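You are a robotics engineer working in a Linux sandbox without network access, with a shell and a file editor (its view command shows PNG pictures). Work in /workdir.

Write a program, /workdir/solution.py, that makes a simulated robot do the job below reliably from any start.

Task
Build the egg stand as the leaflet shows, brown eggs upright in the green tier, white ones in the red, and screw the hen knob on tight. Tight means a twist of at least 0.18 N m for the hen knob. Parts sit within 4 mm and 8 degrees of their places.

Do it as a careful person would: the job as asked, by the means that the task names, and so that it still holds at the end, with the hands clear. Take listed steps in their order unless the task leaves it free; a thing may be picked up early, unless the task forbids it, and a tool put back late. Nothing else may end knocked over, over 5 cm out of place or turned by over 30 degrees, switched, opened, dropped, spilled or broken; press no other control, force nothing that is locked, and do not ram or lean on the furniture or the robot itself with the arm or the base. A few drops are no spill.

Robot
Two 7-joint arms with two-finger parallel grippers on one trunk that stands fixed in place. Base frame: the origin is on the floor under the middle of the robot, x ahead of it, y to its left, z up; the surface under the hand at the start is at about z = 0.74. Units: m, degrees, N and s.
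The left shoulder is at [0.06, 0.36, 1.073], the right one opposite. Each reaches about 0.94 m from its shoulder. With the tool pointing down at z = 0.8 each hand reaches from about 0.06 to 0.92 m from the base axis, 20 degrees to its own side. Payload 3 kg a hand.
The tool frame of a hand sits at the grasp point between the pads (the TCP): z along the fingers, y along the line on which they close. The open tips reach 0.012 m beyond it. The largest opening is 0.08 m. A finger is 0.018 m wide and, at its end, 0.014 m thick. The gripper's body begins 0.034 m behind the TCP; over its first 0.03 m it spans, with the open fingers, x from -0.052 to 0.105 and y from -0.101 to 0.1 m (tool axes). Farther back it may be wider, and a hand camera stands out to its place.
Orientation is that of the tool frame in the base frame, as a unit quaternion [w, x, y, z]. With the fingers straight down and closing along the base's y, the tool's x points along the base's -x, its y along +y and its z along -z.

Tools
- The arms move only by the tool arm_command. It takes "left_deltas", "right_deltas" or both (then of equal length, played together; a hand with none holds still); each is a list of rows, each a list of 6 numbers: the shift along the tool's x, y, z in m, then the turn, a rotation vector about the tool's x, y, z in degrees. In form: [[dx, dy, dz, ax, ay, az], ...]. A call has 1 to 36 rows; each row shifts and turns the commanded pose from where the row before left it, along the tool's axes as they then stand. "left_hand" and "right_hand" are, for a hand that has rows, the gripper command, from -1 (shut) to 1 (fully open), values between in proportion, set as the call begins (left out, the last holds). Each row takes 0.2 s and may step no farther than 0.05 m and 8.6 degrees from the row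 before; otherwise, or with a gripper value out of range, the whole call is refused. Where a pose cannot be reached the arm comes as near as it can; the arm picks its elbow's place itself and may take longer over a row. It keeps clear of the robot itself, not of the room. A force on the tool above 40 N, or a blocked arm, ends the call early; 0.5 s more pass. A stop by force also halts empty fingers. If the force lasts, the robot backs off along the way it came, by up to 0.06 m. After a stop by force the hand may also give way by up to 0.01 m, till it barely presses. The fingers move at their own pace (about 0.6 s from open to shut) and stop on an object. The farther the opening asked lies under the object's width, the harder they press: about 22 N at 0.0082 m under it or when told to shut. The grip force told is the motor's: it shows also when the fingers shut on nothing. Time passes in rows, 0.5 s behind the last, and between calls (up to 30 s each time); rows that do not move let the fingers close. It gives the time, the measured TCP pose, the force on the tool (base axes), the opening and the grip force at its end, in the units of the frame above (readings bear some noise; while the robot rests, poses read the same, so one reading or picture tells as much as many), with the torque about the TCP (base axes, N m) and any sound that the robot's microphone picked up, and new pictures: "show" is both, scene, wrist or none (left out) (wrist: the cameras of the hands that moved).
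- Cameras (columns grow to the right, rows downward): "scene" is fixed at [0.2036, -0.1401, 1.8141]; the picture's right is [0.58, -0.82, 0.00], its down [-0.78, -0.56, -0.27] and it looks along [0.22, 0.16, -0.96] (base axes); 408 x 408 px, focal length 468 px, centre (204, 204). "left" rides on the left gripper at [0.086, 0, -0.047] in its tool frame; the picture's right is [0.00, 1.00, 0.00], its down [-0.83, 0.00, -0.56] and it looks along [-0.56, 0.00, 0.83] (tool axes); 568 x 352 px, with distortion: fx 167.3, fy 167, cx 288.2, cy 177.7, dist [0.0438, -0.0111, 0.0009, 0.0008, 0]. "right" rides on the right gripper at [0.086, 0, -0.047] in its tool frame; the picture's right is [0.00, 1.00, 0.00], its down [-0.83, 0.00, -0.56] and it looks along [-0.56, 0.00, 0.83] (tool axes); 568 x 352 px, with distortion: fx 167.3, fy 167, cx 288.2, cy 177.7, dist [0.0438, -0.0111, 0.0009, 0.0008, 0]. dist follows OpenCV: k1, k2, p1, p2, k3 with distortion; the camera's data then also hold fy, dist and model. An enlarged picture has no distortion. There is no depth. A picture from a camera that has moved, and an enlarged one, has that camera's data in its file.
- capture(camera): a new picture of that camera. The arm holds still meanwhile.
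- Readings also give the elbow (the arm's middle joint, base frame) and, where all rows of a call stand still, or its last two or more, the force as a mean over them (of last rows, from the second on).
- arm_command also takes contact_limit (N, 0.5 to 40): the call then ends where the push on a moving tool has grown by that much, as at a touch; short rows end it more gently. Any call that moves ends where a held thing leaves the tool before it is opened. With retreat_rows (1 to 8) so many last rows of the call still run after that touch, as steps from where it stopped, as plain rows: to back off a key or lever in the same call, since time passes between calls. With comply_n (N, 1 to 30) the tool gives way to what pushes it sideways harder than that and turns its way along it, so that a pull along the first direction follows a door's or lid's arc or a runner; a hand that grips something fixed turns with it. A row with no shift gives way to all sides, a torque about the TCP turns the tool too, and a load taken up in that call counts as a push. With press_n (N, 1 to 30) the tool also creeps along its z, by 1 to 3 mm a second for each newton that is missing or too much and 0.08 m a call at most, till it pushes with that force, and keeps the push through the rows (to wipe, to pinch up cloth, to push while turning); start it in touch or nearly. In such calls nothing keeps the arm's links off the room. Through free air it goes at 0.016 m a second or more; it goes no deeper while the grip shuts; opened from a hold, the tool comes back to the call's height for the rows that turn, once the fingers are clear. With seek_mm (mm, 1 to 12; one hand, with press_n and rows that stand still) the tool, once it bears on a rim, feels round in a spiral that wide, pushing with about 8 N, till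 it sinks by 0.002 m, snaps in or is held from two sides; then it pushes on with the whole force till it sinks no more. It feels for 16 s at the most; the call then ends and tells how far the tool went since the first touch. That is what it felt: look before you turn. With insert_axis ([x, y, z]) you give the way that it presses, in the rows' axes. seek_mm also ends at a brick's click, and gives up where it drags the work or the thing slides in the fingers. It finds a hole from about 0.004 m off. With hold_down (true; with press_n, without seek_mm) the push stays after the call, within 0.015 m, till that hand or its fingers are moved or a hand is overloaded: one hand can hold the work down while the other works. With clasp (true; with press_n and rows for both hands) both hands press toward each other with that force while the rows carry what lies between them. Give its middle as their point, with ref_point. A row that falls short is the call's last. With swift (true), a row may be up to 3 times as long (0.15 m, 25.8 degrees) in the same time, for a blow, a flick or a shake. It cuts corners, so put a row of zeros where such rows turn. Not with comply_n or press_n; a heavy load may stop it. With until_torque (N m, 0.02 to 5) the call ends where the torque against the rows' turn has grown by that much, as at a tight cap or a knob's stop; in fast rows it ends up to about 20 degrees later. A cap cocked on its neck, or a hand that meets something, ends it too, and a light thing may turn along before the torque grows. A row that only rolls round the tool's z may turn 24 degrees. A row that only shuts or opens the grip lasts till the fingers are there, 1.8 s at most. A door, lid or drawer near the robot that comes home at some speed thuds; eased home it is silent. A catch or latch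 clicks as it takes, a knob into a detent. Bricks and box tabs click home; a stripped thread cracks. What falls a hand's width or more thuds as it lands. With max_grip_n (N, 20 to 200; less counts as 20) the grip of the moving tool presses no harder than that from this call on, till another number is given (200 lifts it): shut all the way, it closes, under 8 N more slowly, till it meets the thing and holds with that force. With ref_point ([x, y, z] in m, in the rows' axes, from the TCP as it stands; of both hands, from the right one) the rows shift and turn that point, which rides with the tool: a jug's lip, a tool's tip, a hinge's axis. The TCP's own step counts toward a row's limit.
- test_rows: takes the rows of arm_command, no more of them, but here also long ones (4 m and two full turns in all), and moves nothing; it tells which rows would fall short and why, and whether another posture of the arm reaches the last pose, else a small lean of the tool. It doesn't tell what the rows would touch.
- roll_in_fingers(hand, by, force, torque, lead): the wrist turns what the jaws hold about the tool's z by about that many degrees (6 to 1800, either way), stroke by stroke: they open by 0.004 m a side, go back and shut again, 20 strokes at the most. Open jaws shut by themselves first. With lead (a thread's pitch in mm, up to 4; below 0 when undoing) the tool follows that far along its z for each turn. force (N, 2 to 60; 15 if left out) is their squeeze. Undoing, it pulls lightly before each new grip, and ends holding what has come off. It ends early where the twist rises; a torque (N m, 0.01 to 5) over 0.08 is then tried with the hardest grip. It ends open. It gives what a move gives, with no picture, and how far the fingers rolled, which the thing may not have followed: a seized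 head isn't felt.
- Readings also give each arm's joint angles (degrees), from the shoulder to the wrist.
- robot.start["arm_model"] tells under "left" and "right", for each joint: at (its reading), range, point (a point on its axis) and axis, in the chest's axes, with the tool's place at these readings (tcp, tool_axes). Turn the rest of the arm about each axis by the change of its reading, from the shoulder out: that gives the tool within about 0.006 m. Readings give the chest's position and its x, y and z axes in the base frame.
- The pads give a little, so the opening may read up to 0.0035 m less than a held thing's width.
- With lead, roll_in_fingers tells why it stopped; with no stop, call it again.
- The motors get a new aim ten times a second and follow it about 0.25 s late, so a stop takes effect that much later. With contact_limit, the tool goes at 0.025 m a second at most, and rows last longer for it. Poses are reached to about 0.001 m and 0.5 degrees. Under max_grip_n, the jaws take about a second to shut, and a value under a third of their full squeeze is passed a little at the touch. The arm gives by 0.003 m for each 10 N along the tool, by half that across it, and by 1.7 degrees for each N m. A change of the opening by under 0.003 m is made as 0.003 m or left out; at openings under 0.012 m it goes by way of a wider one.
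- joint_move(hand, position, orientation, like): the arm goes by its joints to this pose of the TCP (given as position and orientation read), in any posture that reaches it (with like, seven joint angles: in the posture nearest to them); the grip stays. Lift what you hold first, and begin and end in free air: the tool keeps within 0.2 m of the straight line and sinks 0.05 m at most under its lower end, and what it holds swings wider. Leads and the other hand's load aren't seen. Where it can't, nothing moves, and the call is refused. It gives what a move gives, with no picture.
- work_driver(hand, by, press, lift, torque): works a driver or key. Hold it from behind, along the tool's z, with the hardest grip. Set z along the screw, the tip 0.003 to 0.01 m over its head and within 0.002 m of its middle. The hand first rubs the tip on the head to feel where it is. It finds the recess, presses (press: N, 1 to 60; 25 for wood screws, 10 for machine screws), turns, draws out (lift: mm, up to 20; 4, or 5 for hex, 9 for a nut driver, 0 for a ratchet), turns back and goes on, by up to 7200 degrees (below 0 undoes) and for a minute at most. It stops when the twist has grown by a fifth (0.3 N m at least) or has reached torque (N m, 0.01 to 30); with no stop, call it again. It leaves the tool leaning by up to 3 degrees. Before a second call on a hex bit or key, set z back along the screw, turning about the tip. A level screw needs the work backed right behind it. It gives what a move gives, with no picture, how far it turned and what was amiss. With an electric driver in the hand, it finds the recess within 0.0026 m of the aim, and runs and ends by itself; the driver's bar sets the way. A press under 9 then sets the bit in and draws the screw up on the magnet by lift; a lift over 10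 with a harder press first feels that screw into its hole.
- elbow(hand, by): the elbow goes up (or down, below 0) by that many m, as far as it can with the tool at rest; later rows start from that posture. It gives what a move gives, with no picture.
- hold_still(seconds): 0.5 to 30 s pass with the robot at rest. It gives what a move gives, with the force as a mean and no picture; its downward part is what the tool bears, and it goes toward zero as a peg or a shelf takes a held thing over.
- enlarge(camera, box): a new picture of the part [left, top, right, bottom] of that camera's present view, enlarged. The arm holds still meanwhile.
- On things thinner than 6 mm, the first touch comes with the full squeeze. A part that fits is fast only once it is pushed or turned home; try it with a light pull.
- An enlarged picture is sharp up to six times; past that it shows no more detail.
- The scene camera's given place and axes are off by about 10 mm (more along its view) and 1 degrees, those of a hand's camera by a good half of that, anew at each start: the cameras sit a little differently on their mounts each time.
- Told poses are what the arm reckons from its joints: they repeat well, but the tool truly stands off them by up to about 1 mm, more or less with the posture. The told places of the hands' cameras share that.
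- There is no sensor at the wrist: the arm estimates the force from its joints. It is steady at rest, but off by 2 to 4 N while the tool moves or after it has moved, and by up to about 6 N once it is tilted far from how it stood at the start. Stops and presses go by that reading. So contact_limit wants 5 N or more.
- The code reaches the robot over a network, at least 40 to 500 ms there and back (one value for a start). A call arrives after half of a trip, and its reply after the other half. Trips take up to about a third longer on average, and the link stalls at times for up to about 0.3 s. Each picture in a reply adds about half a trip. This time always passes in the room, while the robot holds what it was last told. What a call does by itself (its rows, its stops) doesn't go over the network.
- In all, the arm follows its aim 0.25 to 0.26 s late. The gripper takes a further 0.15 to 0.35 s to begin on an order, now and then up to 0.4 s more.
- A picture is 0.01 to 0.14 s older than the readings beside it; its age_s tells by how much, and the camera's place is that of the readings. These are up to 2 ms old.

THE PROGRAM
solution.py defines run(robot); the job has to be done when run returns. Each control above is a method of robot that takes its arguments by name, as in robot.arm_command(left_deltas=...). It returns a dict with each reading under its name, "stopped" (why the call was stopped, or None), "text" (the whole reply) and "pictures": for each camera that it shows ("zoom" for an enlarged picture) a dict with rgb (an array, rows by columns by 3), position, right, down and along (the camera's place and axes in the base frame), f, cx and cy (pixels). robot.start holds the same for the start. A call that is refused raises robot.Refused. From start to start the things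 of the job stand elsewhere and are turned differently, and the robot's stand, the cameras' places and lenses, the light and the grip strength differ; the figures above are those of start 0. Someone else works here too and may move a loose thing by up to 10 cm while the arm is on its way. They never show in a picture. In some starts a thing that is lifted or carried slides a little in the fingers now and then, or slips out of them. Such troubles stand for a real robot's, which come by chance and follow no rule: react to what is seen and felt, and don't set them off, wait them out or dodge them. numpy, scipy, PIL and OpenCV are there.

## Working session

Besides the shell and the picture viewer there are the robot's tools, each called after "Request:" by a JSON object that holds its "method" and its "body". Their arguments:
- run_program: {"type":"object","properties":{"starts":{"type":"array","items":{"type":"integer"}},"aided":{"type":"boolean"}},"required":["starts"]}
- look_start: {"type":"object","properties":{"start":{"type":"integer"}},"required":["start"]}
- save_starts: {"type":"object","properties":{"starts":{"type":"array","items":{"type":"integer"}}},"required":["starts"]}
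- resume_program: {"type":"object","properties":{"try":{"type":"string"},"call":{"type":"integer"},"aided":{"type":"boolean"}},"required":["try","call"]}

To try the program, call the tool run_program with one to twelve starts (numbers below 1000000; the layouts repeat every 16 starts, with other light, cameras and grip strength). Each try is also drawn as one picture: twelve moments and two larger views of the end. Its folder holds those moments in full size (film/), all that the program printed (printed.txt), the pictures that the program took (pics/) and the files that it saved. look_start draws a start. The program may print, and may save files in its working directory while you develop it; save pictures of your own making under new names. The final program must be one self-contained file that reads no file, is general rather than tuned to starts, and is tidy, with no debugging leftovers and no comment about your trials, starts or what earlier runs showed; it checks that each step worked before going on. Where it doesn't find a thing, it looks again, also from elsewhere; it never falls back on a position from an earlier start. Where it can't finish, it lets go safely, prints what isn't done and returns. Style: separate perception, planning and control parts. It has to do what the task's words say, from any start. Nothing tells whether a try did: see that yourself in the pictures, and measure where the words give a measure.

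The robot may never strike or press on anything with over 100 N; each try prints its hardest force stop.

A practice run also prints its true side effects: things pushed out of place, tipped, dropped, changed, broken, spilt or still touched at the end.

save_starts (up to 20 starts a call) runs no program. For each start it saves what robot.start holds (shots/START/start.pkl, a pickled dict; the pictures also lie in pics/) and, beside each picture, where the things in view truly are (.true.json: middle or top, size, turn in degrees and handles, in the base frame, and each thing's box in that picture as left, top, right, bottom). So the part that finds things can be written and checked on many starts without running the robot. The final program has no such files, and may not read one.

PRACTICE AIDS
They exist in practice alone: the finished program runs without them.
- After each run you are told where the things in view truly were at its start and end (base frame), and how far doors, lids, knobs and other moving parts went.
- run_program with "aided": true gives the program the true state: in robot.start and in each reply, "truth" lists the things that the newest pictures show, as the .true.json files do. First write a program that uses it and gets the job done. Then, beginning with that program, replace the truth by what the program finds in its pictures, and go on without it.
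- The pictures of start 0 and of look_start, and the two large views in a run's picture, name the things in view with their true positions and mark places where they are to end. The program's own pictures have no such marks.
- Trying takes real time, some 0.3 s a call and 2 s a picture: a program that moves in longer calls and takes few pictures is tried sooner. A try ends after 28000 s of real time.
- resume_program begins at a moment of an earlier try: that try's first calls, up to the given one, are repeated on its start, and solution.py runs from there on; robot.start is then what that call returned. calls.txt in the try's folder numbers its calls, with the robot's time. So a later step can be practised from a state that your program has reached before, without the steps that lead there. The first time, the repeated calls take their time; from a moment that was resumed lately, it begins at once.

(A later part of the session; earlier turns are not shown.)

View /workdir/dev/sheet0.png

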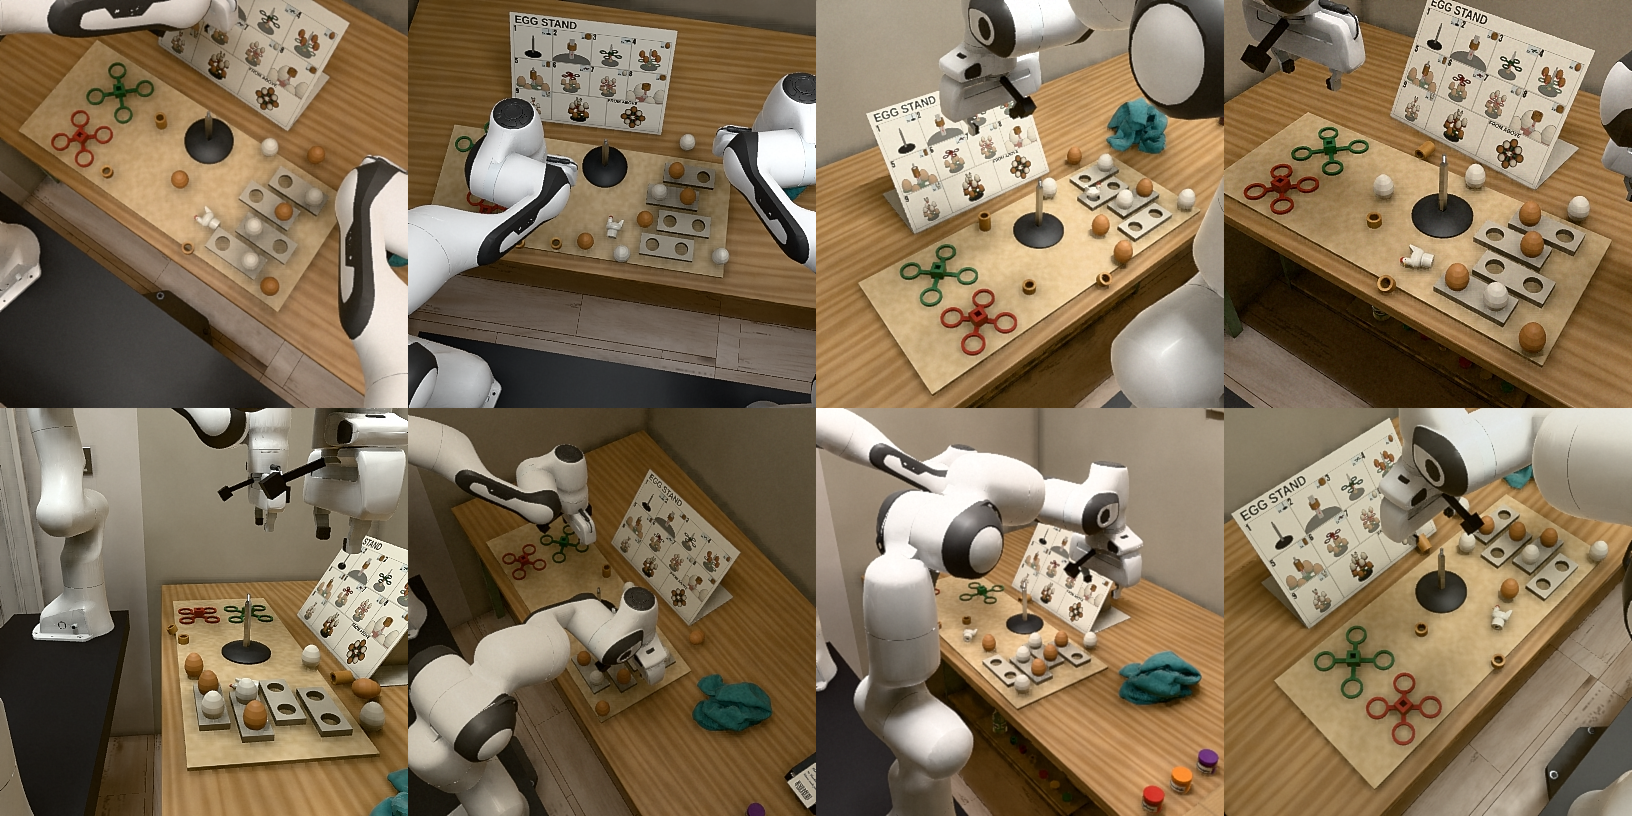

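View /workdir/dev/sheet1.png

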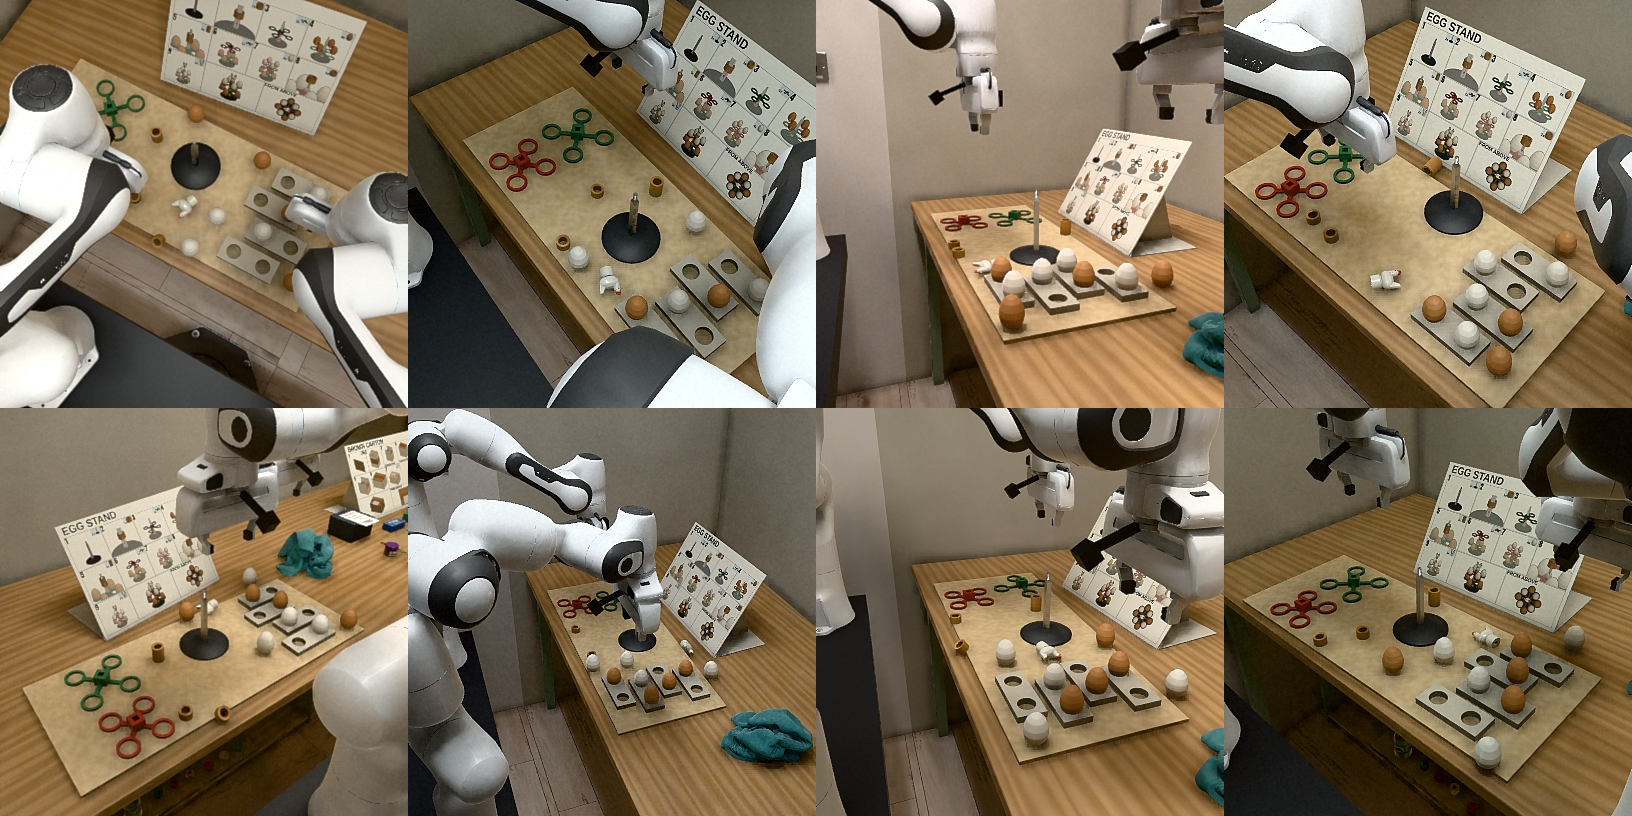

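```bash
cd /workdir; cat > dev/truths.py <<'E'
import json,sys
for s in [int(a) for a in sys.argv[1:]] or range(16):
    T={}
    for c in ['scene','left','right']:
        for t in json.load(open(f'shots/{s}/pics/000_{c}.true.json'))['things']:
            if 'size' not in t: print('   ??',t); continue
            T[(t['name'],tuple(t['centre']))]=t
    print('---',s)
    eg=[]
    for k in sorted(T):
        t=T[k]
        if t['name']=='breakfast egg': eg.append('(%.3f,%.3f,%.3f%s)'%(*t['centre'],' T%d'%t['tilt'] if t['tilt'] else ''))
        else: print(' ',t['name'].replace('egg stand ',''),t['centre'],t['yaw'],t['tilt'] or '',end=';')
    print('\n  eggs',' '.join(eg))
E
python3 dev/truths.py
```

```text
--- 0
  foot [0.561, 0.136, 0.827] -111.0 ;  leaflet [0.801, 0.197, 0.873] -92.0 ;  hen knob [0.393, 0.022, 0.762] 180.0 89;  large egg tier [0.54, 0.4, 0.761] -45.0 ;  long collar [0.53, 0.26, 0.769] -90.0 ;  short collar [0.311, 0.02, 0.758] 175.0 ;  short collar [0.35, 0.291, 0.758] 30.0 ;  small egg tier [0.385, 0.4, 0.761] -90.0 ;
  eggs (0.344,-0.182,0.777) (0.365,-0.115,0.781) (0.432,0.130,0.777) (0.435,-0.077,0.781) (0.505,-0.115,0.781) (0.575,-0.152,0.781) (0.622,0.000,0.777) (0.674,-0.102,0.768)
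--- 1
  foot [0.668, 0.115, 0.827] -43.0 ;  parts board [0.57, 0.16, 0.751] -90.0 ;  hen knob [0.497, 0.065, 0.762] 87.0 89;  large egg tier [0.669, 0.444, 0.761] 87.0 ;  long collar [0.651, 0.24, 0.769] -68.0 ;  short collar [0.417, 0.298, 0.758] 117.0 ;  short collar [0.43, 0.204, 0.758] -30.0 ;  small egg tier [0.485, 0.4, 0.761] -90.0 ;
  eggs (0.425,0.034,0.777) (0.443,0.130,0.777) (0.458,-0.214,0.777) (0.526,-0.012,0.777) (0.605,-0.115,0.781) (0.605,-0.040,0.781) (0.675,-0.077,0.781) (0.771,-0.099,0.768)
   ?? {'name': 'teal t-shirt', 'centre': [0.709, -0.339, 0.775], 'corners': [[0.76, -0.425, 0.799], [0.806, -0.342, 0.771], [0.691, -0.216, 0.745], [0.594, -0.309, 0.743]], 'top_z': 0.843, 'own_corners': [[0.733, -0.399, 0.741], [0.686, -0.349, 0.741], [0.72, -0.233, 0.741], [0.748, -0.315, 0.741]], 'lies_open': 0.17, 'neck': [0.73, -0.323, 0.817], 'box': [290, 97, 352, 154]}
   ?? {'name': 'teal t-shirt', 'centre': [0.709, -0.339, 0.775], 'corners': [[0.76, -0.425, 0.799], [0.806, -0.342, 0.771], [0.691, -0.216, 0.745], [0.594, -0.309, 0.743]], 'top_z': 0.843, 'own_corners': [[0.733, -0.399, 0.741], [0.686, -0.349, 0.741], [0.72, -0.233, 0.741], [0.748, -0.315, 0.741]], 'lies_open': 0.17, 'neck': [0.73, -0.323, 0.817], 'box': [-15, 118, 93, 205]}
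   ?? {'name': 'teal t-shirt', 'centre': [0.709, -0.339, 0.775], 'corners': [[0.76, -0.425, 0.799], [0.806, -0.342, 0.771], [0.691, -0.216, 0.745], [0.594, -0.309, 0.743]], 'top_z': 0.843, 'own_corners': [[0.733, -0.399, 0.741], [0.686, -0.349, 0.741], [0.72, -0.233, 0.741], [0.748, -0.315, 0.741]], 'lies_open': 0.17, 'neck': [0.73, -0.323, 0.817], 'box': [182, 144, 286, 239]}
--- 2
  foot [0.56, 0.19, 0.827] -90.0 ;  hen knob [0.558, 0.01, 0.778] -124.0 ;  large egg tier [0.59, 0.45, 0.761] -45.0 ;  long collar [0.649, 0.285, 0.769] 78.0 ;  short collar [0.352, 0.181, 0.755] 12.0 29;  short collar [0.433, 0.322, 0.758] -5.0 ;  small egg tier [0.435, 0.45, 0.761] -90.0 ;
  eggs (0.370,0.104,0.777) (0.393,-0.154,0.777) (0.461,0.082,0.777) (0.485,-0.103,0.781) (0.485,-0.028,0.781) (0.625,-0.103,0.781) (0.644,0.085,0.777) (0.718,-0.076,0.768)
   ?? {'name': 'teal t-shirt', 'centre': [0.809, -0.289, 0.775], 'corners': [[0.86, -0.375, 0.799], [0.906, -0.292, 0.771], [0.791, -0.166, 0.745], [0.694, -0.259, 0.743]], 'top_z': 0.843, 'own_corners': [[0.833, -0.349, 0.741], [0.786, -0.298, 0.741], [0.82, -0.183, 0.741], [0.848, -0.264, 0.741]], 'lies_open': 0.17, 'neck': [0.83, -0.273, 0.817]}
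   ?? {'name': 'teal t-shirt', 'centre': [0.809, -0.289, 0.775], 'corners': [[0.86, -0.375, 0.799], [0.906, -0.292, 0.771], [0.791, -0.166, 0.745], [0.694, -0.259, 0.743]], 'top_z': 0.843, 'own_corners': [[0.833, -0.349, 0.741], [0.786, -0.298, 0.741], [0.82, -0.183, 0.741], [0.848, -0.264, 0.741]], 'lies_open': 0.17, 'neck': [0.83, -0.273, 0.817], 'box': [12, 174, 120, 243]}
   ?? {'name': 'teal t-shirt', 'centre': [0.809, -0.289, 0.775], 'corners': [[0.86, -0.375, 0.799], [0.906, -0.292, 0.771], [0.791, -0.166, 0.745], [0.694, -0.259, 0.743]], 'top_z': 0.843, 'own_corners': [[0.833, -0.349, 0.741], [0.786, -0.298, 0.741], [0.82, -0.183, 0.741], [0.848, -0.264, 0.741]], 'lies_open': 0.17, 'neck': [0.83, -0.273, 0.817], 'box': [207, 162, 302, 251]}
--- 3
  foot [0.651, 0.182, 0.827] -5.0 ;  hen knob [0.522, 0.156, 0.762] -165.0 89;  large egg tier [0.689, 0.505, 0.761] -45.0 ;  long collar [0.803, 0.322, 0.754] 87.0 90;  short collar [0.448, 0.171, 0.755] 121.0 27;  short collar [0.559, 0.283, 0.758] -4.0 ;  small egg tier [0.534, 0.506, 0.761] -90.0 ;
  eggs (0.475,-0.093,0.777) (0.510,-0.009,0.781) (0.511,0.066,0.781) (0.633,0.312,0.777) (0.650,-0.010,0.781) (0.721,0.027,0.781) (0.765,0.172,0.777) (0.800,-0.043,0.768)
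--- 4
  foot [0.482, 0.145, 0.827] 138.0 ;  parts board [0.47, 0.16, 0.751] -90.0 ;  hen knob [0.442, -0.023, 0.762] -110.0 89;  large egg tier [0.54, 0.4, 0.761] -45.0 ;  long collar [0.664, -0.004, 0.754] -84.0 90;  short collar [0.301, 0.298, 0.754] -74.0 27;  short collar [0.329, 0.22, 0.758] 85.0 ;  small egg tier [0.385, 0.4, 0.761] -90.0 ;
  eggs (0.343,0.047,0.777) (0.365,-0.115,0.781) (0.365,-0.040,0.781) (0.435,-0.153,0.781) (0.435,-0.078,0.781) (0.616,0.059,0.777) (0.650,-0.159,0.768) (0.692,-0.059,0.760 T86)
--- 5
  foot [0.591, 0.032, 0.827] -30.0 ;  parts board [0.57, 0.11, 0.751] -90.0 ;  hen knob [0.469, 0.099, 0.762] 78.0 89;  large egg tier [0.64, 0.35, 0.761] -45.0 ;  long collar [0.697, 0.161, 0.769] -20.0 ;  short collar [0.421, 0.129, 0.758] 167.0 ;  short collar [0.449, 0.003, 0.758] -162.0 ;  small egg tier [0.485, 0.35, 0.761] -90.0 ;
  eggs (0.431,-0.254,0.777) (0.465,-0.165,0.781) (0.465,-0.090,0.781) (0.535,-0.203,0.781) (0.535,-0.128,0.781) (0.675,-0.203,0.781) (0.719,0.055,0.777) (0.809,-0.199,0.759 T105)
--- 6
  foot [0.705, 0.191, 0.827] 155.0 ;  parts board [0.613, 0.254, 0.751] -92.0 ;  hen knob [0.52, 0.235, 0.762] 137.0 89;  large egg tier [0.708, 0.451, 0.761] -97.0 ;  long collar [0.798, 0.317, 0.754] 94.0 90;  short collar [0.468, 0.346, 0.758] 77.0 ;  short collar [0.56, 0.314, 0.758] -120.0 ;  small egg tier [0.524, 0.587, 0.761] -72.0 ;
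  eggs (0.492,-0.085,0.777) (0.530,0.136,0.777) (0.569,-0.057,0.781) (0.571,0.018,0.781) (0.640,-0.022,0.781) (0.642,0.053,0.781) (0.711,0.013,0.781) (0.791,-0.028,0.768)
--- 7
  foot [0.631, 0.185, 0.827] -19.0 ;  parts board [0.57, 0.21, 0.751] -90.0 ;  hen knob [0.48, 0.15, 0.762] 26.0 89;  large egg tier [0.64, 0.45, 0.761] -45.0 ;  long collar [0.762, 0.113, 0.763] -89.0 59;  short collar [0.412, 0.239, 0.758] 89.0 ;  short collar [0.587, 0.296, 0.758] -92.0 ;  small egg tier [0.485, 0.45, 0.761] -90.0 ;
  eggs (0.424,-0.154,0.777) (0.509,0.083,0.777) (0.535,-0.103,0.781) (0.535,-0.028,0.781) (0.605,-0.065,0.781) (0.675,-0.028,0.781) (0.675,0.045,0.777) (0.773,-0.043,0.768)
--- 8
  foot [0.56, 0.29, 0.827] -90.0 ;  parts board [0.52, 0.31, 0.751] -90.0 ;  hen knob [0.457, 0.263, 0.762] -112.0 89;  large egg tier [0.59, 0.55, 0.761] -45.0 ;  long collar [0.58, 0.41, 0.769] -90.0 ;  short collar [0.354, 0.277, 0.756] 142.0 37;  short collar [0.419, 0.38, 0.758] -128.0 ;  small egg tier [0.435, 0.55, 0.761] -90.0 ;
  eggs (0.374,0.204,0.777) (0.414,-0.039,0.777) (0.468,0.182,0.777) (0.485,0.072,0.781) (0.555,0.035,0.781) (0.625,-0.003,0.781) (0.642,0.151,0.777) (0.674,0.350,0.777)
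   ?? {'name': 'teal t-shirt', 'centre': [0.659, -0.389, 0.775], 'corners': [[0.71, -0.475, 0.799], [0.756, -0.392, 0.771], [0.641, -0.266, 0.745], [0.544, -0.359, 0.743]], 'top_z': 0.843, 'own_corners': [[0.683, -0.449, 0.741], [0.636, -0.399, 0.741], [0.669, -0.283, 0.741], [0.698, -0.365, 0.741]], 'lies_open': 0.17, 'neck': [0.68, -0.373, 0.817]}
   ?? {'name': 'teal t-shirt', 'centre': [0.659, -0.389, 0.775], 'corners': [[0.71, -0.475, 0.799], [0.756, -0.392, 0.771], [0.641, -0.266, 0.745], [0.544, -0.359, 0.743]], 'top_z': 0.843, 'own_corners': [[0.683, -0.449, 0.741], [0.636, -0.399, 0.741], [0.669, -0.283, 0.741], [0.698, -0.365, 0.741]], 'lies_open': 0.17, 'neck': [0.68, -0.373, 0.817], 'box': [-15, 118, 50, 206]}
   ?? {'name': 'teal t-shirt', 'centre': [0.659, -0.389, 0.775], 'corners': [[0.71, -0.475, 0.799], [0.756, -0.392, 0.771], [0.641, -0.266, 0.745], [0.544, -0.359, 0.743]], 'top_z': 0.843, 'own_corners': [[0.683, -0.449, 0.741], [0.636, -0.399, 0.741], [0.669, -0.283, 0.741], [0.698, -0.365, 0.741]], 'lies_open': 0.17, 'neck': [0.68, -0.373, 0.817], 'box': [156, 105, 276, 213]}
--- 9
  foot [0.464, 0.099, 0.827] 173.0 ;  leaflet [0.798, 0.171, 0.873] -92.0 ;  hen knob [0.36, 0.038, 0.762] -23.0 89;  large egg tier [0.54, 0.4, 0.761] -45.0 ;  long collar [0.582, 0.159, 0.769] -119.0 ;  short collar [0.34, 0.168, 0.758] 176.0 ;  short collar [0.475, 0.233, 0.758] -8.0 ;  small egg tier [0.385, 0.4, 0.761] -90.0 ;
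  eggs (0.340,0.112,0.777) (0.365,-0.040,0.781) (0.435,-0.078,0.781) (0.505,-0.115,0.781) (0.575,-0.153,0.781) (0.586,0.036,0.777) (0.660,-0.125,0.768)
--- 10
  foot [0.587, 0.137, 0.827] -108.0 ;  parts board [0.57, 0.21, 0.751] -90.0 ;  hen knob [0.452, 0.082, 0.762] -85.0 89;  large egg tier [0.64, 0.45, 0.761] -45.0 ;  long collar [0.721, 0.265, 0.769] 45.0 ;  short collar [0.418, 0.197, 0.758] -59.0 ;  short collar [0.419, 0.256, 0.758] -42.0 ;  small egg tier [0.485, 0.45, 0.761] -90.0 ;
  eggs (0.434,-0.147,0.777) (0.465,-0.065,0.781) (0.465,0.010,0.781) (0.535,-0.028,0.781) (0.605,-0.065,0.781) (0.605,0.010,0.781) (0.675,-0.103,0.781) (0.768,-0.085,0.768)
--- 11
  foot [0.732, 0.256, 0.827] -106.0 ;  parts board [0.62, 0.31, 0.751] -90.0 ;  hen knob [0.509, 0.224, 0.762] 56.0 89;  large egg tier [0.69, 0.55, 0.761] -45.0 ;  long collar [0.802, 0.383, 0.754] -82.0 90;  short collar [0.51, 0.386, 0.758] 177.0 ;  short collar [0.516, 0.45, 0.758] 94.0 ;  small egg tier [0.535, 0.55, 0.761] -90.0 ;
  eggs (0.515,0.035,0.781) (0.515,0.110,0.781) (0.517,-0.032,0.777) (0.585,-0.002,0.781) (0.585,0.073,0.781) (0.655,0.110,0.781) (0.725,-0.002,0.781) (0.811,0.033,0.768)
   ?? {'name': 'teal t-shirt', 'centre': [0.709, -0.239, 0.775], 'corners': [[0.76, -0.325, 0.799], [0.806, -0.242, 0.771], [0.691, -0.116, 0.745], [0.594, -0.209, 0.743]], 'top_z': 0.843, 'own_corners': [[0.733, -0.299, 0.741], [0.686, -0.248, 0.741], [0.72, -0.133, 0.741], [0.748, -0.214, 0.741]], 'lies_open': 0.17, 'neck': [0.73, -0.223, 0.817], 'box': [276, 120, 334, 171]}
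   ?? {'name': 'teal t-shirt', 'centre': [0.709, -0.239, 0.775], 'corners': [[0.76, -0.325, 0.799], [0.806, -0.242, 0.771], [0.691, -0.116, 0.745], [0.594, -0.209, 0.743]], 'top_z': 0.843, 'own_corners': [[0.733, -0.299, 0.741], [0.686, -0.248, 0.741], [0.72, -0.133, 0.741], [0.748, -0.214, 0.741]], 'lies_open': 0.17, 'neck': [0.73, -0.223, 0.817], 'box': [49, 174, 148, 242]}
   ?? {'name': 'teal t-shirt', 'centre': [0.709, -0.239, 0.775], 'corners': [[0.76, -0.325, 0.799], [0.806, -0.242, 0.771], [0.691, -0.116, 0.745], [0.594, -0.209, 0.743]], 'top_z': 0.843, 'own_corners': [[0.733, -0.299, 0.741], [0.686, -0.248, 0.741], [0.72, -0.133, 0.741], [0.748, -0.214, 0.741]], 'lies_open': 0.17, 'neck': [0.73, -0.223, 0.817], 'box': [116, 74, 252, 192]}
--- 12
  foot [0.56, 0.29, 0.827] -90.0 ;  hen knob [0.667, 0.2, 0.762] -169.0 89;  large egg tier [0.59, 0.55, 0.761] -45.0 ;  long collar [0.58, 0.41, 0.769] -90.0 ;  short collar [0.354, 0.396, 0.756] 77.0 38;  short collar [0.398, 0.457, 0.758] 11.0 ;  small egg tier [0.435, 0.55, 0.761] -90.0 ;
  eggs (0.392,-0.048,0.777) (0.415,0.035,0.781) (0.451,0.188,0.777) (0.485,0.073,0.781) (0.555,0.035,0.781) (0.625,0.073,0.781) (0.669,0.266,0.777) (0.717,0.001,0.768)
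--- 13
  foot [0.66, 0.24, 0.827] -90.0 ;  parts board [0.62, 0.26, 0.751] -90.0 ;  hen knob [0.79, 0.141, 0.758] -17.0 81;  large egg tier [0.69, 0.5, 0.761] -45.0 ;  long collar [0.759, 0.34, 0.769] -17.0 ;  short collar [0.488, 0.359, 0.758] 6.0 ;  short collar [0.493, 0.203, 0.758] -84.0 ;  small egg tier [0.535, 0.5, 0.761] -90.0 ;
  eggs (0.478,0.143,0.777) (0.515,0.060,0.781) (0.580,0.124,0.777) (0.585,-0.052,0.781) (0.585,0.023,0.781) (0.655,-0.015,0.781) (0.725,0.023,0.781) (0.801,0.006,0.768)
--- 14
  foot [0.56, 0.09, 0.827] -90.0 ;  parts board [0.52, 0.11, 0.751] -90.0 ;  hen knob [0.521, -0.011, 0.762] 10.0 89;  large egg tier [0.608, 0.392, 0.761] -89.0 ;  long collar [0.588, 0.226, 0.769] -70.0 ;  short collar [0.353, 0.084, 0.755] 125.0 33;  short collar [0.37, 0.223, 0.758] 76.0 ;  small egg tier [0.435, 0.35, 0.761] -90.0 ;
  eggs (0.400,-0.247,0.777) (0.428,-0.004,0.777) (0.485,-0.202,0.781) (0.485,-0.127,0.781) (0.555,-0.165,0.781) (0.625,-0.127,0.781) (0.666,-0.004,0.777) (0.708,-0.204,0.768)
   ?? {'name': 'teal t-shirt', 'centre': [0.709, -0.239, 0.775], 'corners': [[0.76, -0.325, 0.799], [0.806, -0.242, 0.771], [0.691, -0.116, 0.745], [0.594, -0.209, 0.743]], 'top_z': 0.843, 'own_corners': [[0.733, -0.299, 0.741], [0.686, -0.248, 0.741], [0.72, -0.133, 0.741], [0.748, -0.214, 0.741]], 'lies_open': 0.17, 'neck': [0.73, -0.223, 0.817], 'box': [403, 272, 408, 287]}
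   ?? {'name': 'teal t-shirt', 'centre': [0.709, -0.239, 0.775], 'corners': [[0.76, -0.325, 0.799], [0.806, -0.242, 0.771], [0.691, -0.116, 0.745], [0.594, -0.209, 0.743]], 'top_z': 0.843, 'own_corners': [[0.733, -0.299, 0.741], [0.686, -0.248, 0.741], [0.72, -0.133, 0.741], [0.748, -0.214, 0.741]], 'lies_open': 0.17, 'neck': [0.73, -0.223, 0.817], 'box': [20, 170, 131, 243]}
   ?? {'name': 'teal t-shirt', 'centre': [0.709, -0.239, 0.775], 'corners': [[0.76, -0.325, 0.799], [0.806, -0.242, 0.771], [0.691, -0.116, 0.745], [0.594, -0.209, 0.743]], 'top_z': 0.843, 'own_corners': [[0.733, -0.299, 0.741], [0.686, -0.248, 0.741], [0.72, -0.133, 0.741], [0.748, -0.214, 0.741]], 'lies_open': 0.17, 'neck': [0.73, -0.223, 0.817], 'box': [121, 117, 251, 226]}
--- 15
  foot [0.542, 0.295, 0.827] -89.0 ;  hen knob [0.607, 0.163, 0.762] 171.0 89;  large egg tier [0.568, 0.555, 0.761] -44.0 ;  long collar [0.639, 0.343, 0.769] 18.0 ;  short collar [0.362, 0.418, 0.758] 26.0 ;  short collar [0.44, 0.37, 0.758] -52.0 ;  small egg tier [0.413, 0.553, 0.761] -89.0 ;
  eggs (0.352,-0.035,0.777) (0.407,0.239,0.777) (0.470,0.076,0.781) (0.472,0.001,0.781) (0.497,0.185,0.777) (0.541,0.040,0.781) (0.610,0.079,0.781) (0.722,0.020,0.768)
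```

```bash
cd /workdir; cat > dev/base.py <<'E'
import numpy as np, pickle
from scipy.spatial.transform import Rotation as Rot, Slerp
def quat2R(q): return Rot.from_quat([q[1],q[2],q[3],q[0]]).as_matrix()
def R2quat(R):
    q=Rot.from_matrix(R).as_quat(); return [float(q[3]),float(q[0]),float(q[1]),float(q[2])]
DOWN=np.diag([-1.,1,-1])
def Rz(a): return Rot.from_euler('z',a,degrees=True).as_matrix()
def Ry(a): return Rot.from_euler('y',a,degrees=True).as_matrix()
def Rx(a): return Rot.from_euler('x',a,degrees=True).as_matrix()
class B:
    def __init__(s,robot):
        s.r=robot; s.last=robot.start; s.n=0
    def pose(s,h): return np.array(s.last[h+'_position']),quat2R(s.last[h+'_orientation'])
    def rows(s,h,p,R,step=0.04,ang=8.0):
        p0,R0=s.pose(h)
        rv=Rot.from_matrix(R0.T@R).as_rotvec(degrees=True)
        n=int(max(1,np.ceil(np.linalg.norm(p-p0)/step),np.ceil(np.linalg.norm(rv)/ang)))
        out=[];Rc=R0
        for i in range(n):
            out.append([float(v) for v in list(Rc.T@(p-p0)/n)+list(rv/n)])
            Rc=Rc@Rot.from_rotvec(rv/n,degrees=True).as_matrix()
        return out
    def go(s,h,p,R,grip=None,step=0.04,**kw):
        rows=s.rows(h,np.array(p,float),R,step)
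        if grip is not None: kw[h+'_hand']=grip
        for i in range(0,len(rows),36):
            s.last=s.r.arm_command(**{h+'_deltas':rows[i:i+36]},**kw)
            if s.last['stopped']: print('STOP',s.last['stopped']); break
        q,Q=s.pose(h)
        print(h,'at',q,'err',np.round(q-p,4),np.round(Rot.from_matrix(R.T@Q).magnitude()*57.3,1),'F',s.last[h+'_wrist_force'],'w',s.last[h+'_gripper_width'],'t',s.last['clock'])
        return s.last
    def keep(s,r,name):
        pickle.dump(r,open(name+'.pkl','wb'))
E
cat dev/base.py > solution.py; cat >> solution.py <<'E'
def run(robot):
    b=B(robot)
    T={t['name']:t for t in robot.start['truth']}
    print(type(robot.start['truth']), robot.start['truth'][:2])
    c=np.array(T['egg stand leaflet']['centre'])
    # camera looks at the leaflet
    R=Ry(-25)@DOWN
    b.go('left',[0.62,0.2,1.02],R)
    r=robot.capture(camera='left'); print(r['text']); print(r.keys(), r['pictures']['left'].keys())
    for box in ([150,60,430,290],[150,60,300,190],[280,60,430,190],[150,160,300,290],[280,160,430,290]):
        r=robot.enlarge(camera='left',box=box)
    print(r['text'], {k:(v.shape if k=='rgb' else v) for k,v in r['pictures']['zoom'].items()})
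    b.go('left',[0.5,0.55,1.1],DOWN)
    for box in ([158,0,358,140],[158,0,258,100],[250,0,350,100],[200,40,300,140]):
        r=robot.enlarge(camera='scene',box=box)
E
```

```text
(no output)
```

Request:
{"method": "run_program", "body": {"starts": [0], "aided": true}}

```text
start 0: the program ran to its end; ended at 12 s after 12 calls; force stops 0; side effects: none; picture: runs/003_start0/film.png
truly, at the start (base frame, m): egg stand foot middle [0.561, 0.136, 0.827], turned -111.0 degrees; short collar middle [0.35, 0.291, 0.758], turned 30.0 degrees; large egg tier middle [0.54, 0.4, 0.761], turned -45.0 degrees; breakfast egg middle [0.432, 0.13, 0.777], turned -3.0 degrees; breakfast egg middle [0.344, -0.182, 0.777], turned 35.0 degrees; breakfast egg middle [0.505, -0.115, 0.781], turned -90.0 degrees; breakfast egg middle [0.674, -0.102, 0.768], turned 100.0 degrees; long collar middle [0.53, 0.26, 0.769], turned -90.0 degrees; small egg tier middle [0.385, 0.4, 0.761], turned -90.0 degrees; breakfast egg middle [0.365, -0.115, 0.781], turned -90.0 degrees; breakfast egg middle [0.435, -0.077, 0.781], turned -90.0 degrees; breakfast egg middle [0.622, 0.0, 0.777], turned 116.0 degrees; breakfast egg middle [0.575, -0.152, 0.781], turned -90.0 degrees; short collar middle [0.311, 0.02, 0.758], turned 175.0 degrees; hen knob middle [0.393, 0.022, 0.762], turned 180.0 degrees; egg stand leaflet middle [0.801, 0.197, 0.873], turned -92.0 degrees
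truly, at the end (base frame, m): egg stand foot middle [0.561, 0.136, 0.827], turned -111.0 degrees; short collar middle [0.35, 0.291, 0.758], turned 30.0 degrees; large egg tier middle [0.54, 0.4, 0.761], turned -45.0 degrees; breakfast egg middle [0.432, 0.13, 0.777], turned -3.0 degrees; breakfast egg middle [0.344, -0.182, 0.777], turned 35.0 degrees; breakfast egg middle [0.505, -0.115, 0.781], turned -90.0 degrees; breakfast egg middle [0.674, -0.102, 0.768], turned 100.0 degrees; long collar middle [0.53, 0.26, 0.769], turned -90.0 degrees; small egg tier middle [0.385, 0.4, 0.761], turned -90.0 degrees; breakfast egg middle [0.365, -0.115, 0.781], turned -90.0 degrees; breakfast egg middle [0.435, -0.077, 0.781], turned -90.0 degrees; breakfast egg middle [0.622, 0.0, 0.777], turned 116.0 degrees; breakfast egg middle [0.575, -0.152, 0.781], turned -90.0 degrees; short collar middle [0.311, 0.02, 0.758], turned 175.0 degrees; hen knob middle [0.393, 0.022, 0.762], turned 180.0 degrees; teal t-shirt middle [0.659, -0.389, 0.775], its own corners (two of the hem, then the upper outer ends) [[0.683, -0.449, 0.741], [0.636, -0.398, 0.741], [0.67, -0.283, 0.741], [0.698, -0.364, 0.741]], the middle of its top edge [0.68, -0.373, 0.817], 17% lying open
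<class 'list'> [{'name': 'egg stand foot', 'centre': [0.561, 0.136, 0.827], 'size': [0.124, 0.124, 0.156], 'yaw': -111.0, 'tilt': 0, 'foot_top_z': [0.749, 0.905]}, {'name': 'short collar', 'centre': [0.35, 0.291, 0.758], 'size': [0.029, 0.029, 0.018], 'yaw': 30.0, 'tilt': 0, 'foot_top_z': [0.749, 0.767]}]
left at [0.6202 0.2001 1.02  ] err [0.0002 0.0001 0.    ] 0.1 F [-1.6, 0.9, 0.6] w 0.0799 t 1.6
taken
dict_keys(['stopped', 'text', 'taken', 'truth', 'pictures']) dict_keys(['position', 'right', 'down', 'along', 'f', 'cx', 'cy', 'fy', 'dist', 'model', 'age_s', 'rgb'])
2.74 times; it has an f, cx and cy of its own {'position': array([0.5233, 0.1997, 1.0266]), 'right': array([-3.0e-04,  1.0e+00,  2.2e-03]), 'down': array([ 0.5115, -0.0017,  0.8593]), 'along': array([ 0.8593,  0.0014, -0.5115]), 'f': 458.2, 'cx': 106.0, 'cy': 48.4, 'age_s': 0.029, 'rgb': (351, 568, 3)}
left at [0.4998 0.5502 1.0995] err [-0.0002  0.0002 -0.0005] 0.4 F [0.2, -0.8, -0.5] w 0.0799 t 8.8
```

```bash
cd /workdir; ls runs/003_start0 runs/003_start0/pics; cat runs/003_start0/calls.txt | cut -c1-200
```

```text
runs/003_start0:
calls.txt
film
film.png
pics
printed.txt
solution.py

runs/003_start0/pics:
000_left.json
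000_left.png
000_right.json
000_right.png
000_scene.json
000_scene.png
002_left.json
002_left.png
003_zoom.json
003_zoom.png
004_zoom.json
004_zoom.png
005_zoom.json
005_zoom.png
006_zoom.json
006_zoom.png
007_zoom.json
007_zoom.png
010_zoom.json
010_zoom.png
011_zoom.json
011_zoom.png
012_zoom.json
012_zoom.png
014_zoom.json
014_zoom.png
1 1.6 s arm_command
2 2.1 s capture
3 2.8 s enlarge
4 3.5 s enlarge
5 4.2 s enlarge
6 5.0 s enlarge
7 5.6 s enlarge
8 8.8 s arm_command
9 9.3 s enlarge
10 10.0 s enlarge
11 10.7 s enlarge
12 11.3 s enlarge
```

View /workdir/runs/003_start0/film.png

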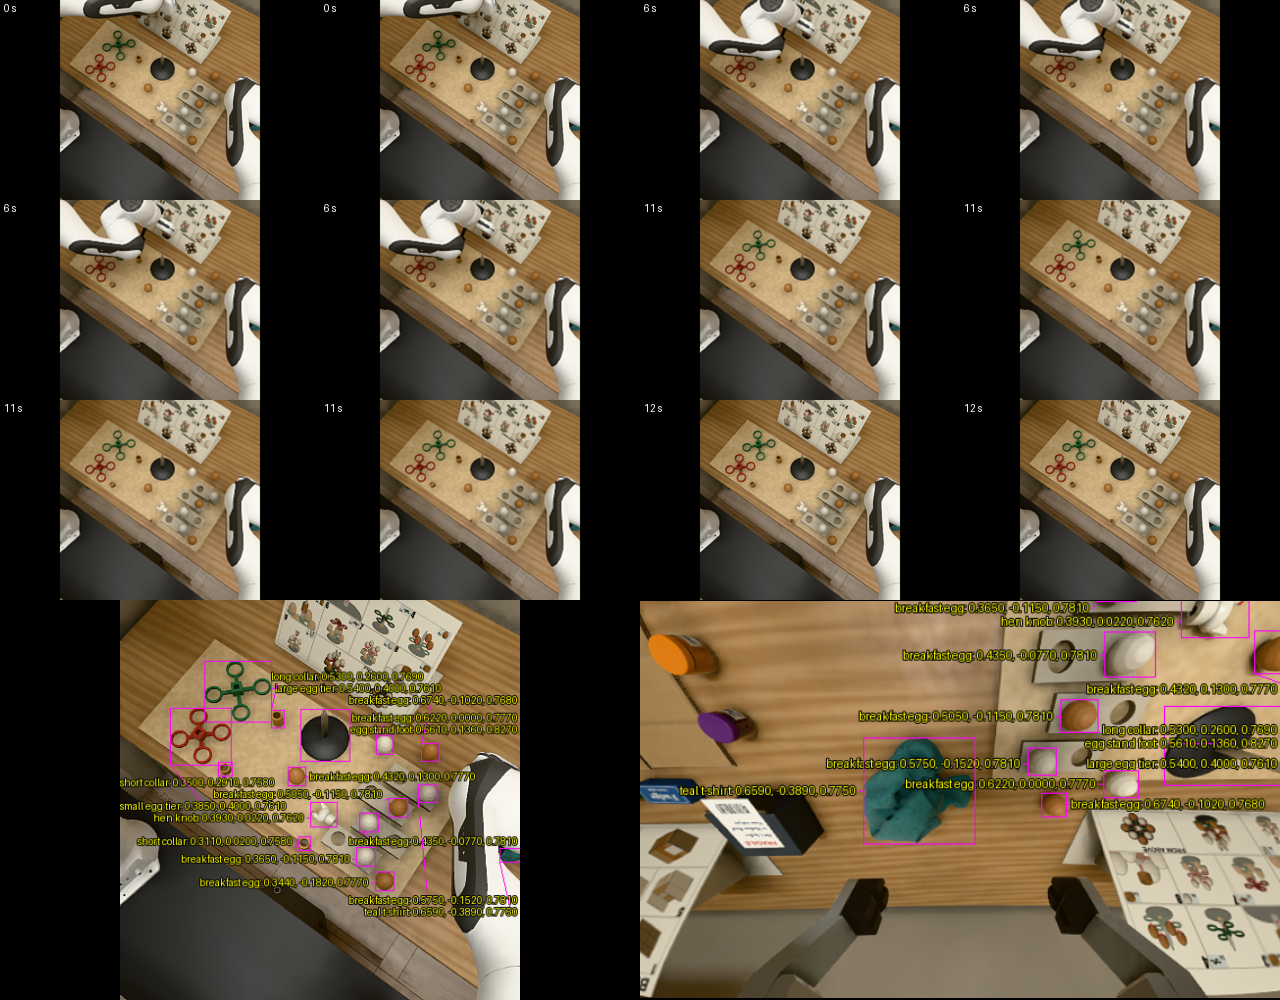

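```bash
cd /workdir; python3 -c "
from PIL import Image
P='runs/003_start0/pics/'
ims=[Image.open(P+n).rotate(180) for n in ['002_left.png','003_zoom.png','004_zoom.png','005_zoom.png','006_zoom.png','007_zoom.png']]
W=Image.new('RGB',(568*3,2*500))
for i,m in enumerate(ims): W.paste(m,((i%3)*568,(i//3)*500))
W.save('dev/a.png')
ims=[Image.open(P+n) for n in ['010_zoom.png','011_zoom.png','012_zoom.png','014_zoom.png']]
W=Image.new('RGB',(408*4,408))
for i,m in enumerate(ims): W.paste(m,(i*408,0))
W.save('dev/b.png')
"
```

```text
(no output)
```

View /workdir/dev/a.png

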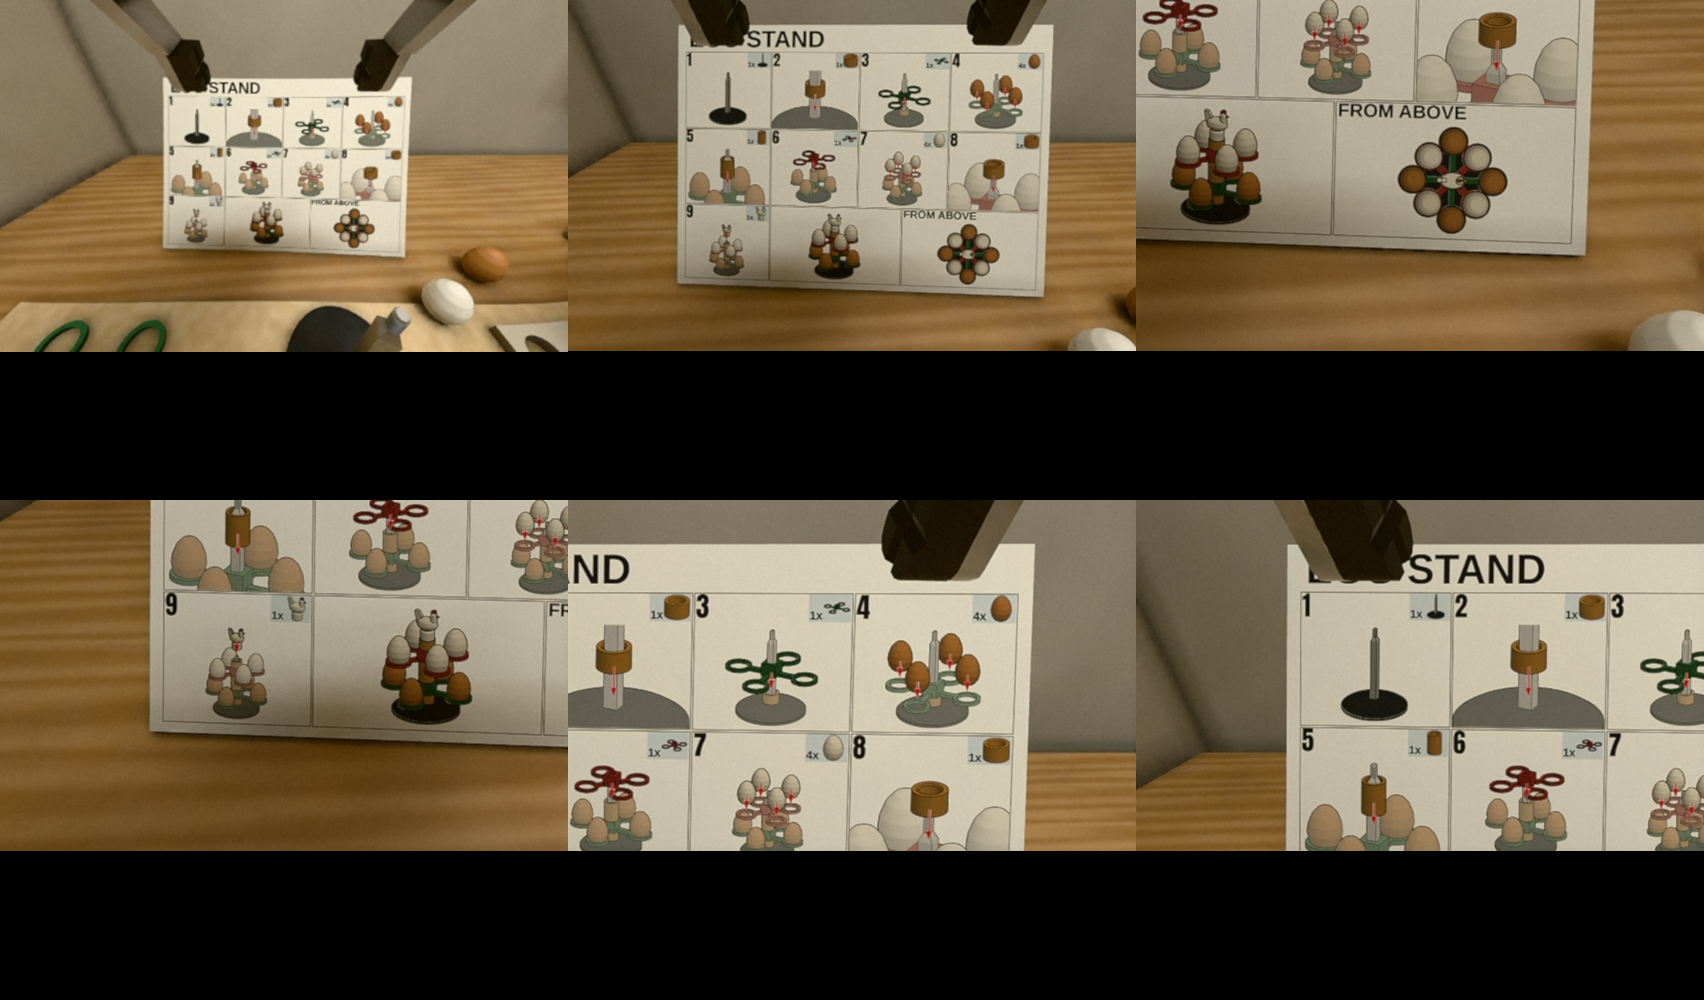

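```bash
cd /workdir; cat >> dev/base.py <<'E'
CAMP=np.array([0.086,0,-0.047])
def camproj(p,R,X):
    al=np.array([-0.5625,0,0.8268]); dn=np.array([-0.8268,0,-0.5625]); rt=np.array([0,1.,0])
    v=R.T@(np.array(X)-p)-CAMP
    x,y=v@rt/(v@al),v@dn/(v@al); r2=x*x+y*y; k=1+0.0438*r2-0.0111*r2*r2
    return 288.2+167.3*x*k,177.7+167*y*k,v@al
def zoom(b,h,X,rad,name):
    p,R=b.pose(h); u,v,d=camproj(p,R,X); hh=max(30,167*rad/d); w=hh*568/352
    u=min(max(u,w),568-w); v=min(max(v,hh),352-hh)
    r=b.r.enlarge(camera=h,box=[int(u-w),int(v-hh),int(u+w),int(v+hh)])
    r['pose']=(p,R); b.keep(r,name); return r
def view(b,h,X,yaw,el,d,tilt,rad,name):
    # camera at distance d, el degrees from the vertical, tool leaning by tilt
    R=Rz(yaw)@Ry(-tilt)@DOWN
    dirv=Rz(yaw)@np.array([np.sin(np.radians(el)),0,-np.cos(np.radians(el))])
    p=np.array(X)-d*dirv-R@CAMP
    p0,R0=b.pose(h)
    if np.linalg.norm((p-p0)[:2])>0.05:
        zt=max(0.97,p0[2],p[2])
        b.go(h,[p0[0],p0[1],zt],R0); b.go(h,[p[0],p[1],zt],R)
    b.go(h,p,R)
    return zoom(b,h,X,rad,name)
E
cat dev/base.py > solution.py; cat >> solution.py <<'E'
def run(robot):
    b=B(robot)
    L='left'
    top=[0.561,0.136,0.895]
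    view(b,L,top,0,0,0.11,0,0.02,'post_top')
    view(b,L,top,0,45,0.14,0,0.02,'post_45')
    view(b,L,top,-21,80,0.17,45,0.025,'post_side')
    zoom(b,L,[0.561,0.136,0.82],0.09,'post_side_all')
    zoom(b,L,[0.561,0.136,0.755],0.045,'foot_side')
    view(b,L,[0.54,0.4,0.76],0,0,0.2,0,0.1,'green_top')
    zoom(b,L,[0.54,0.4,0.76],0.03,'green_hub')
    view(b,L,[0.54,0.4,0.76],0,60,0.17,20,0.06,'green_side')
    zoom(b,L,[0.54,0.4,0.76],0.025,'green_side_hub')
    view(b,L,[0.385,0.4,0.76],0,0,0.2,0,0.09,'red_top')
    zoom(b,L,[0.385,0.4,0.76],0.03,'red_hub')
    view(b,L,[0.385,0.4,0.76],0,55,0.17,15,0.055,'red_side')
    view(b,L,[0.35,0.291,0.76],0,0,0.13,0,0.02,'short_top')
    view(b,L,[0.35,0.291,0.76],0,45,0.16,0,0.02,'short_45')
    view(b,L,[0.53,0.26,0.77],0,45,0.16,0,0.03,'long_45')
    b.go(L,[0.45,0.3,1.05],DOWN)
    Rr='right'
    view(b,Rr,[0.393,0.022,0.762],0,0,0.15,0,0.04,'hen_top')
    view(b,Rr,[0.393,0.022,0.762],0,45,0.18,0,0.04,'hen_a')
    view(b,Rr,[0.393,0.022,0.762],90,45,0.18,0,0.04,'hen_b')
    view(b,Rr,[0.393,0.022,0.762],-90,45,0.18,0,0.04,'hen_c')
    view(b,Rr,[0.622,0.0,0.777],0,55,0.18,10,0.04,'egg_w')
    view(b,Rr,[0.674,-0.102,0.768],0,60,0.18,15,0.04,'egg_b')
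    view(b,Rr,[0.505,-0.115,0.781],0,55,0.18,10,0.05,'egg_tray')
E
cat > dev/mont.py <<'E'
import sys,pickle,cv2,numpy as np,glob,os
def mont(ims,out,cols=3,w=568,h=352,labels=None):
    rows=(len(ims)+cols-1)//cols
    W=np.zeros((rows*h,cols*w,3),np.uint8)
    for i,m in enumerate(ims):
        s=min(w/m.shape[1],h/m.shape[0])
        if abs(s-1)>0.01: m=cv2.resize(m,None,fx=s,fy=s,interpolation=cv2.INTER_AREA if s<1 else cv2.INTER_CUBIC)
        m=np.ascontiguousarray(m[:h,:w]).copy()
        if labels: cv2.putText(m,str(labels[i]),(3,14),0,0.5,(255,255,0),1)
        W[(i//cols)*h:(i//cols)*h+m.shape[0],(i%cols)*w:(i%cols)*w+m.shape[1]]=m
    cv2.imwrite(out,W[...,::-1])
if __name__=='__main__':
    d=sys.argv[1]; ims=[]
    for n in sys.argv[2:]:
        r=pickle.load(open(f'{d}/{n}.pkl','rb')); ims.append(list(r['pictures'].values())[0]['rgb'])
    mont(ims,'/workdir/dev/a.png',labels=sys.argv[2:])
E
```

```text
(no output)
```

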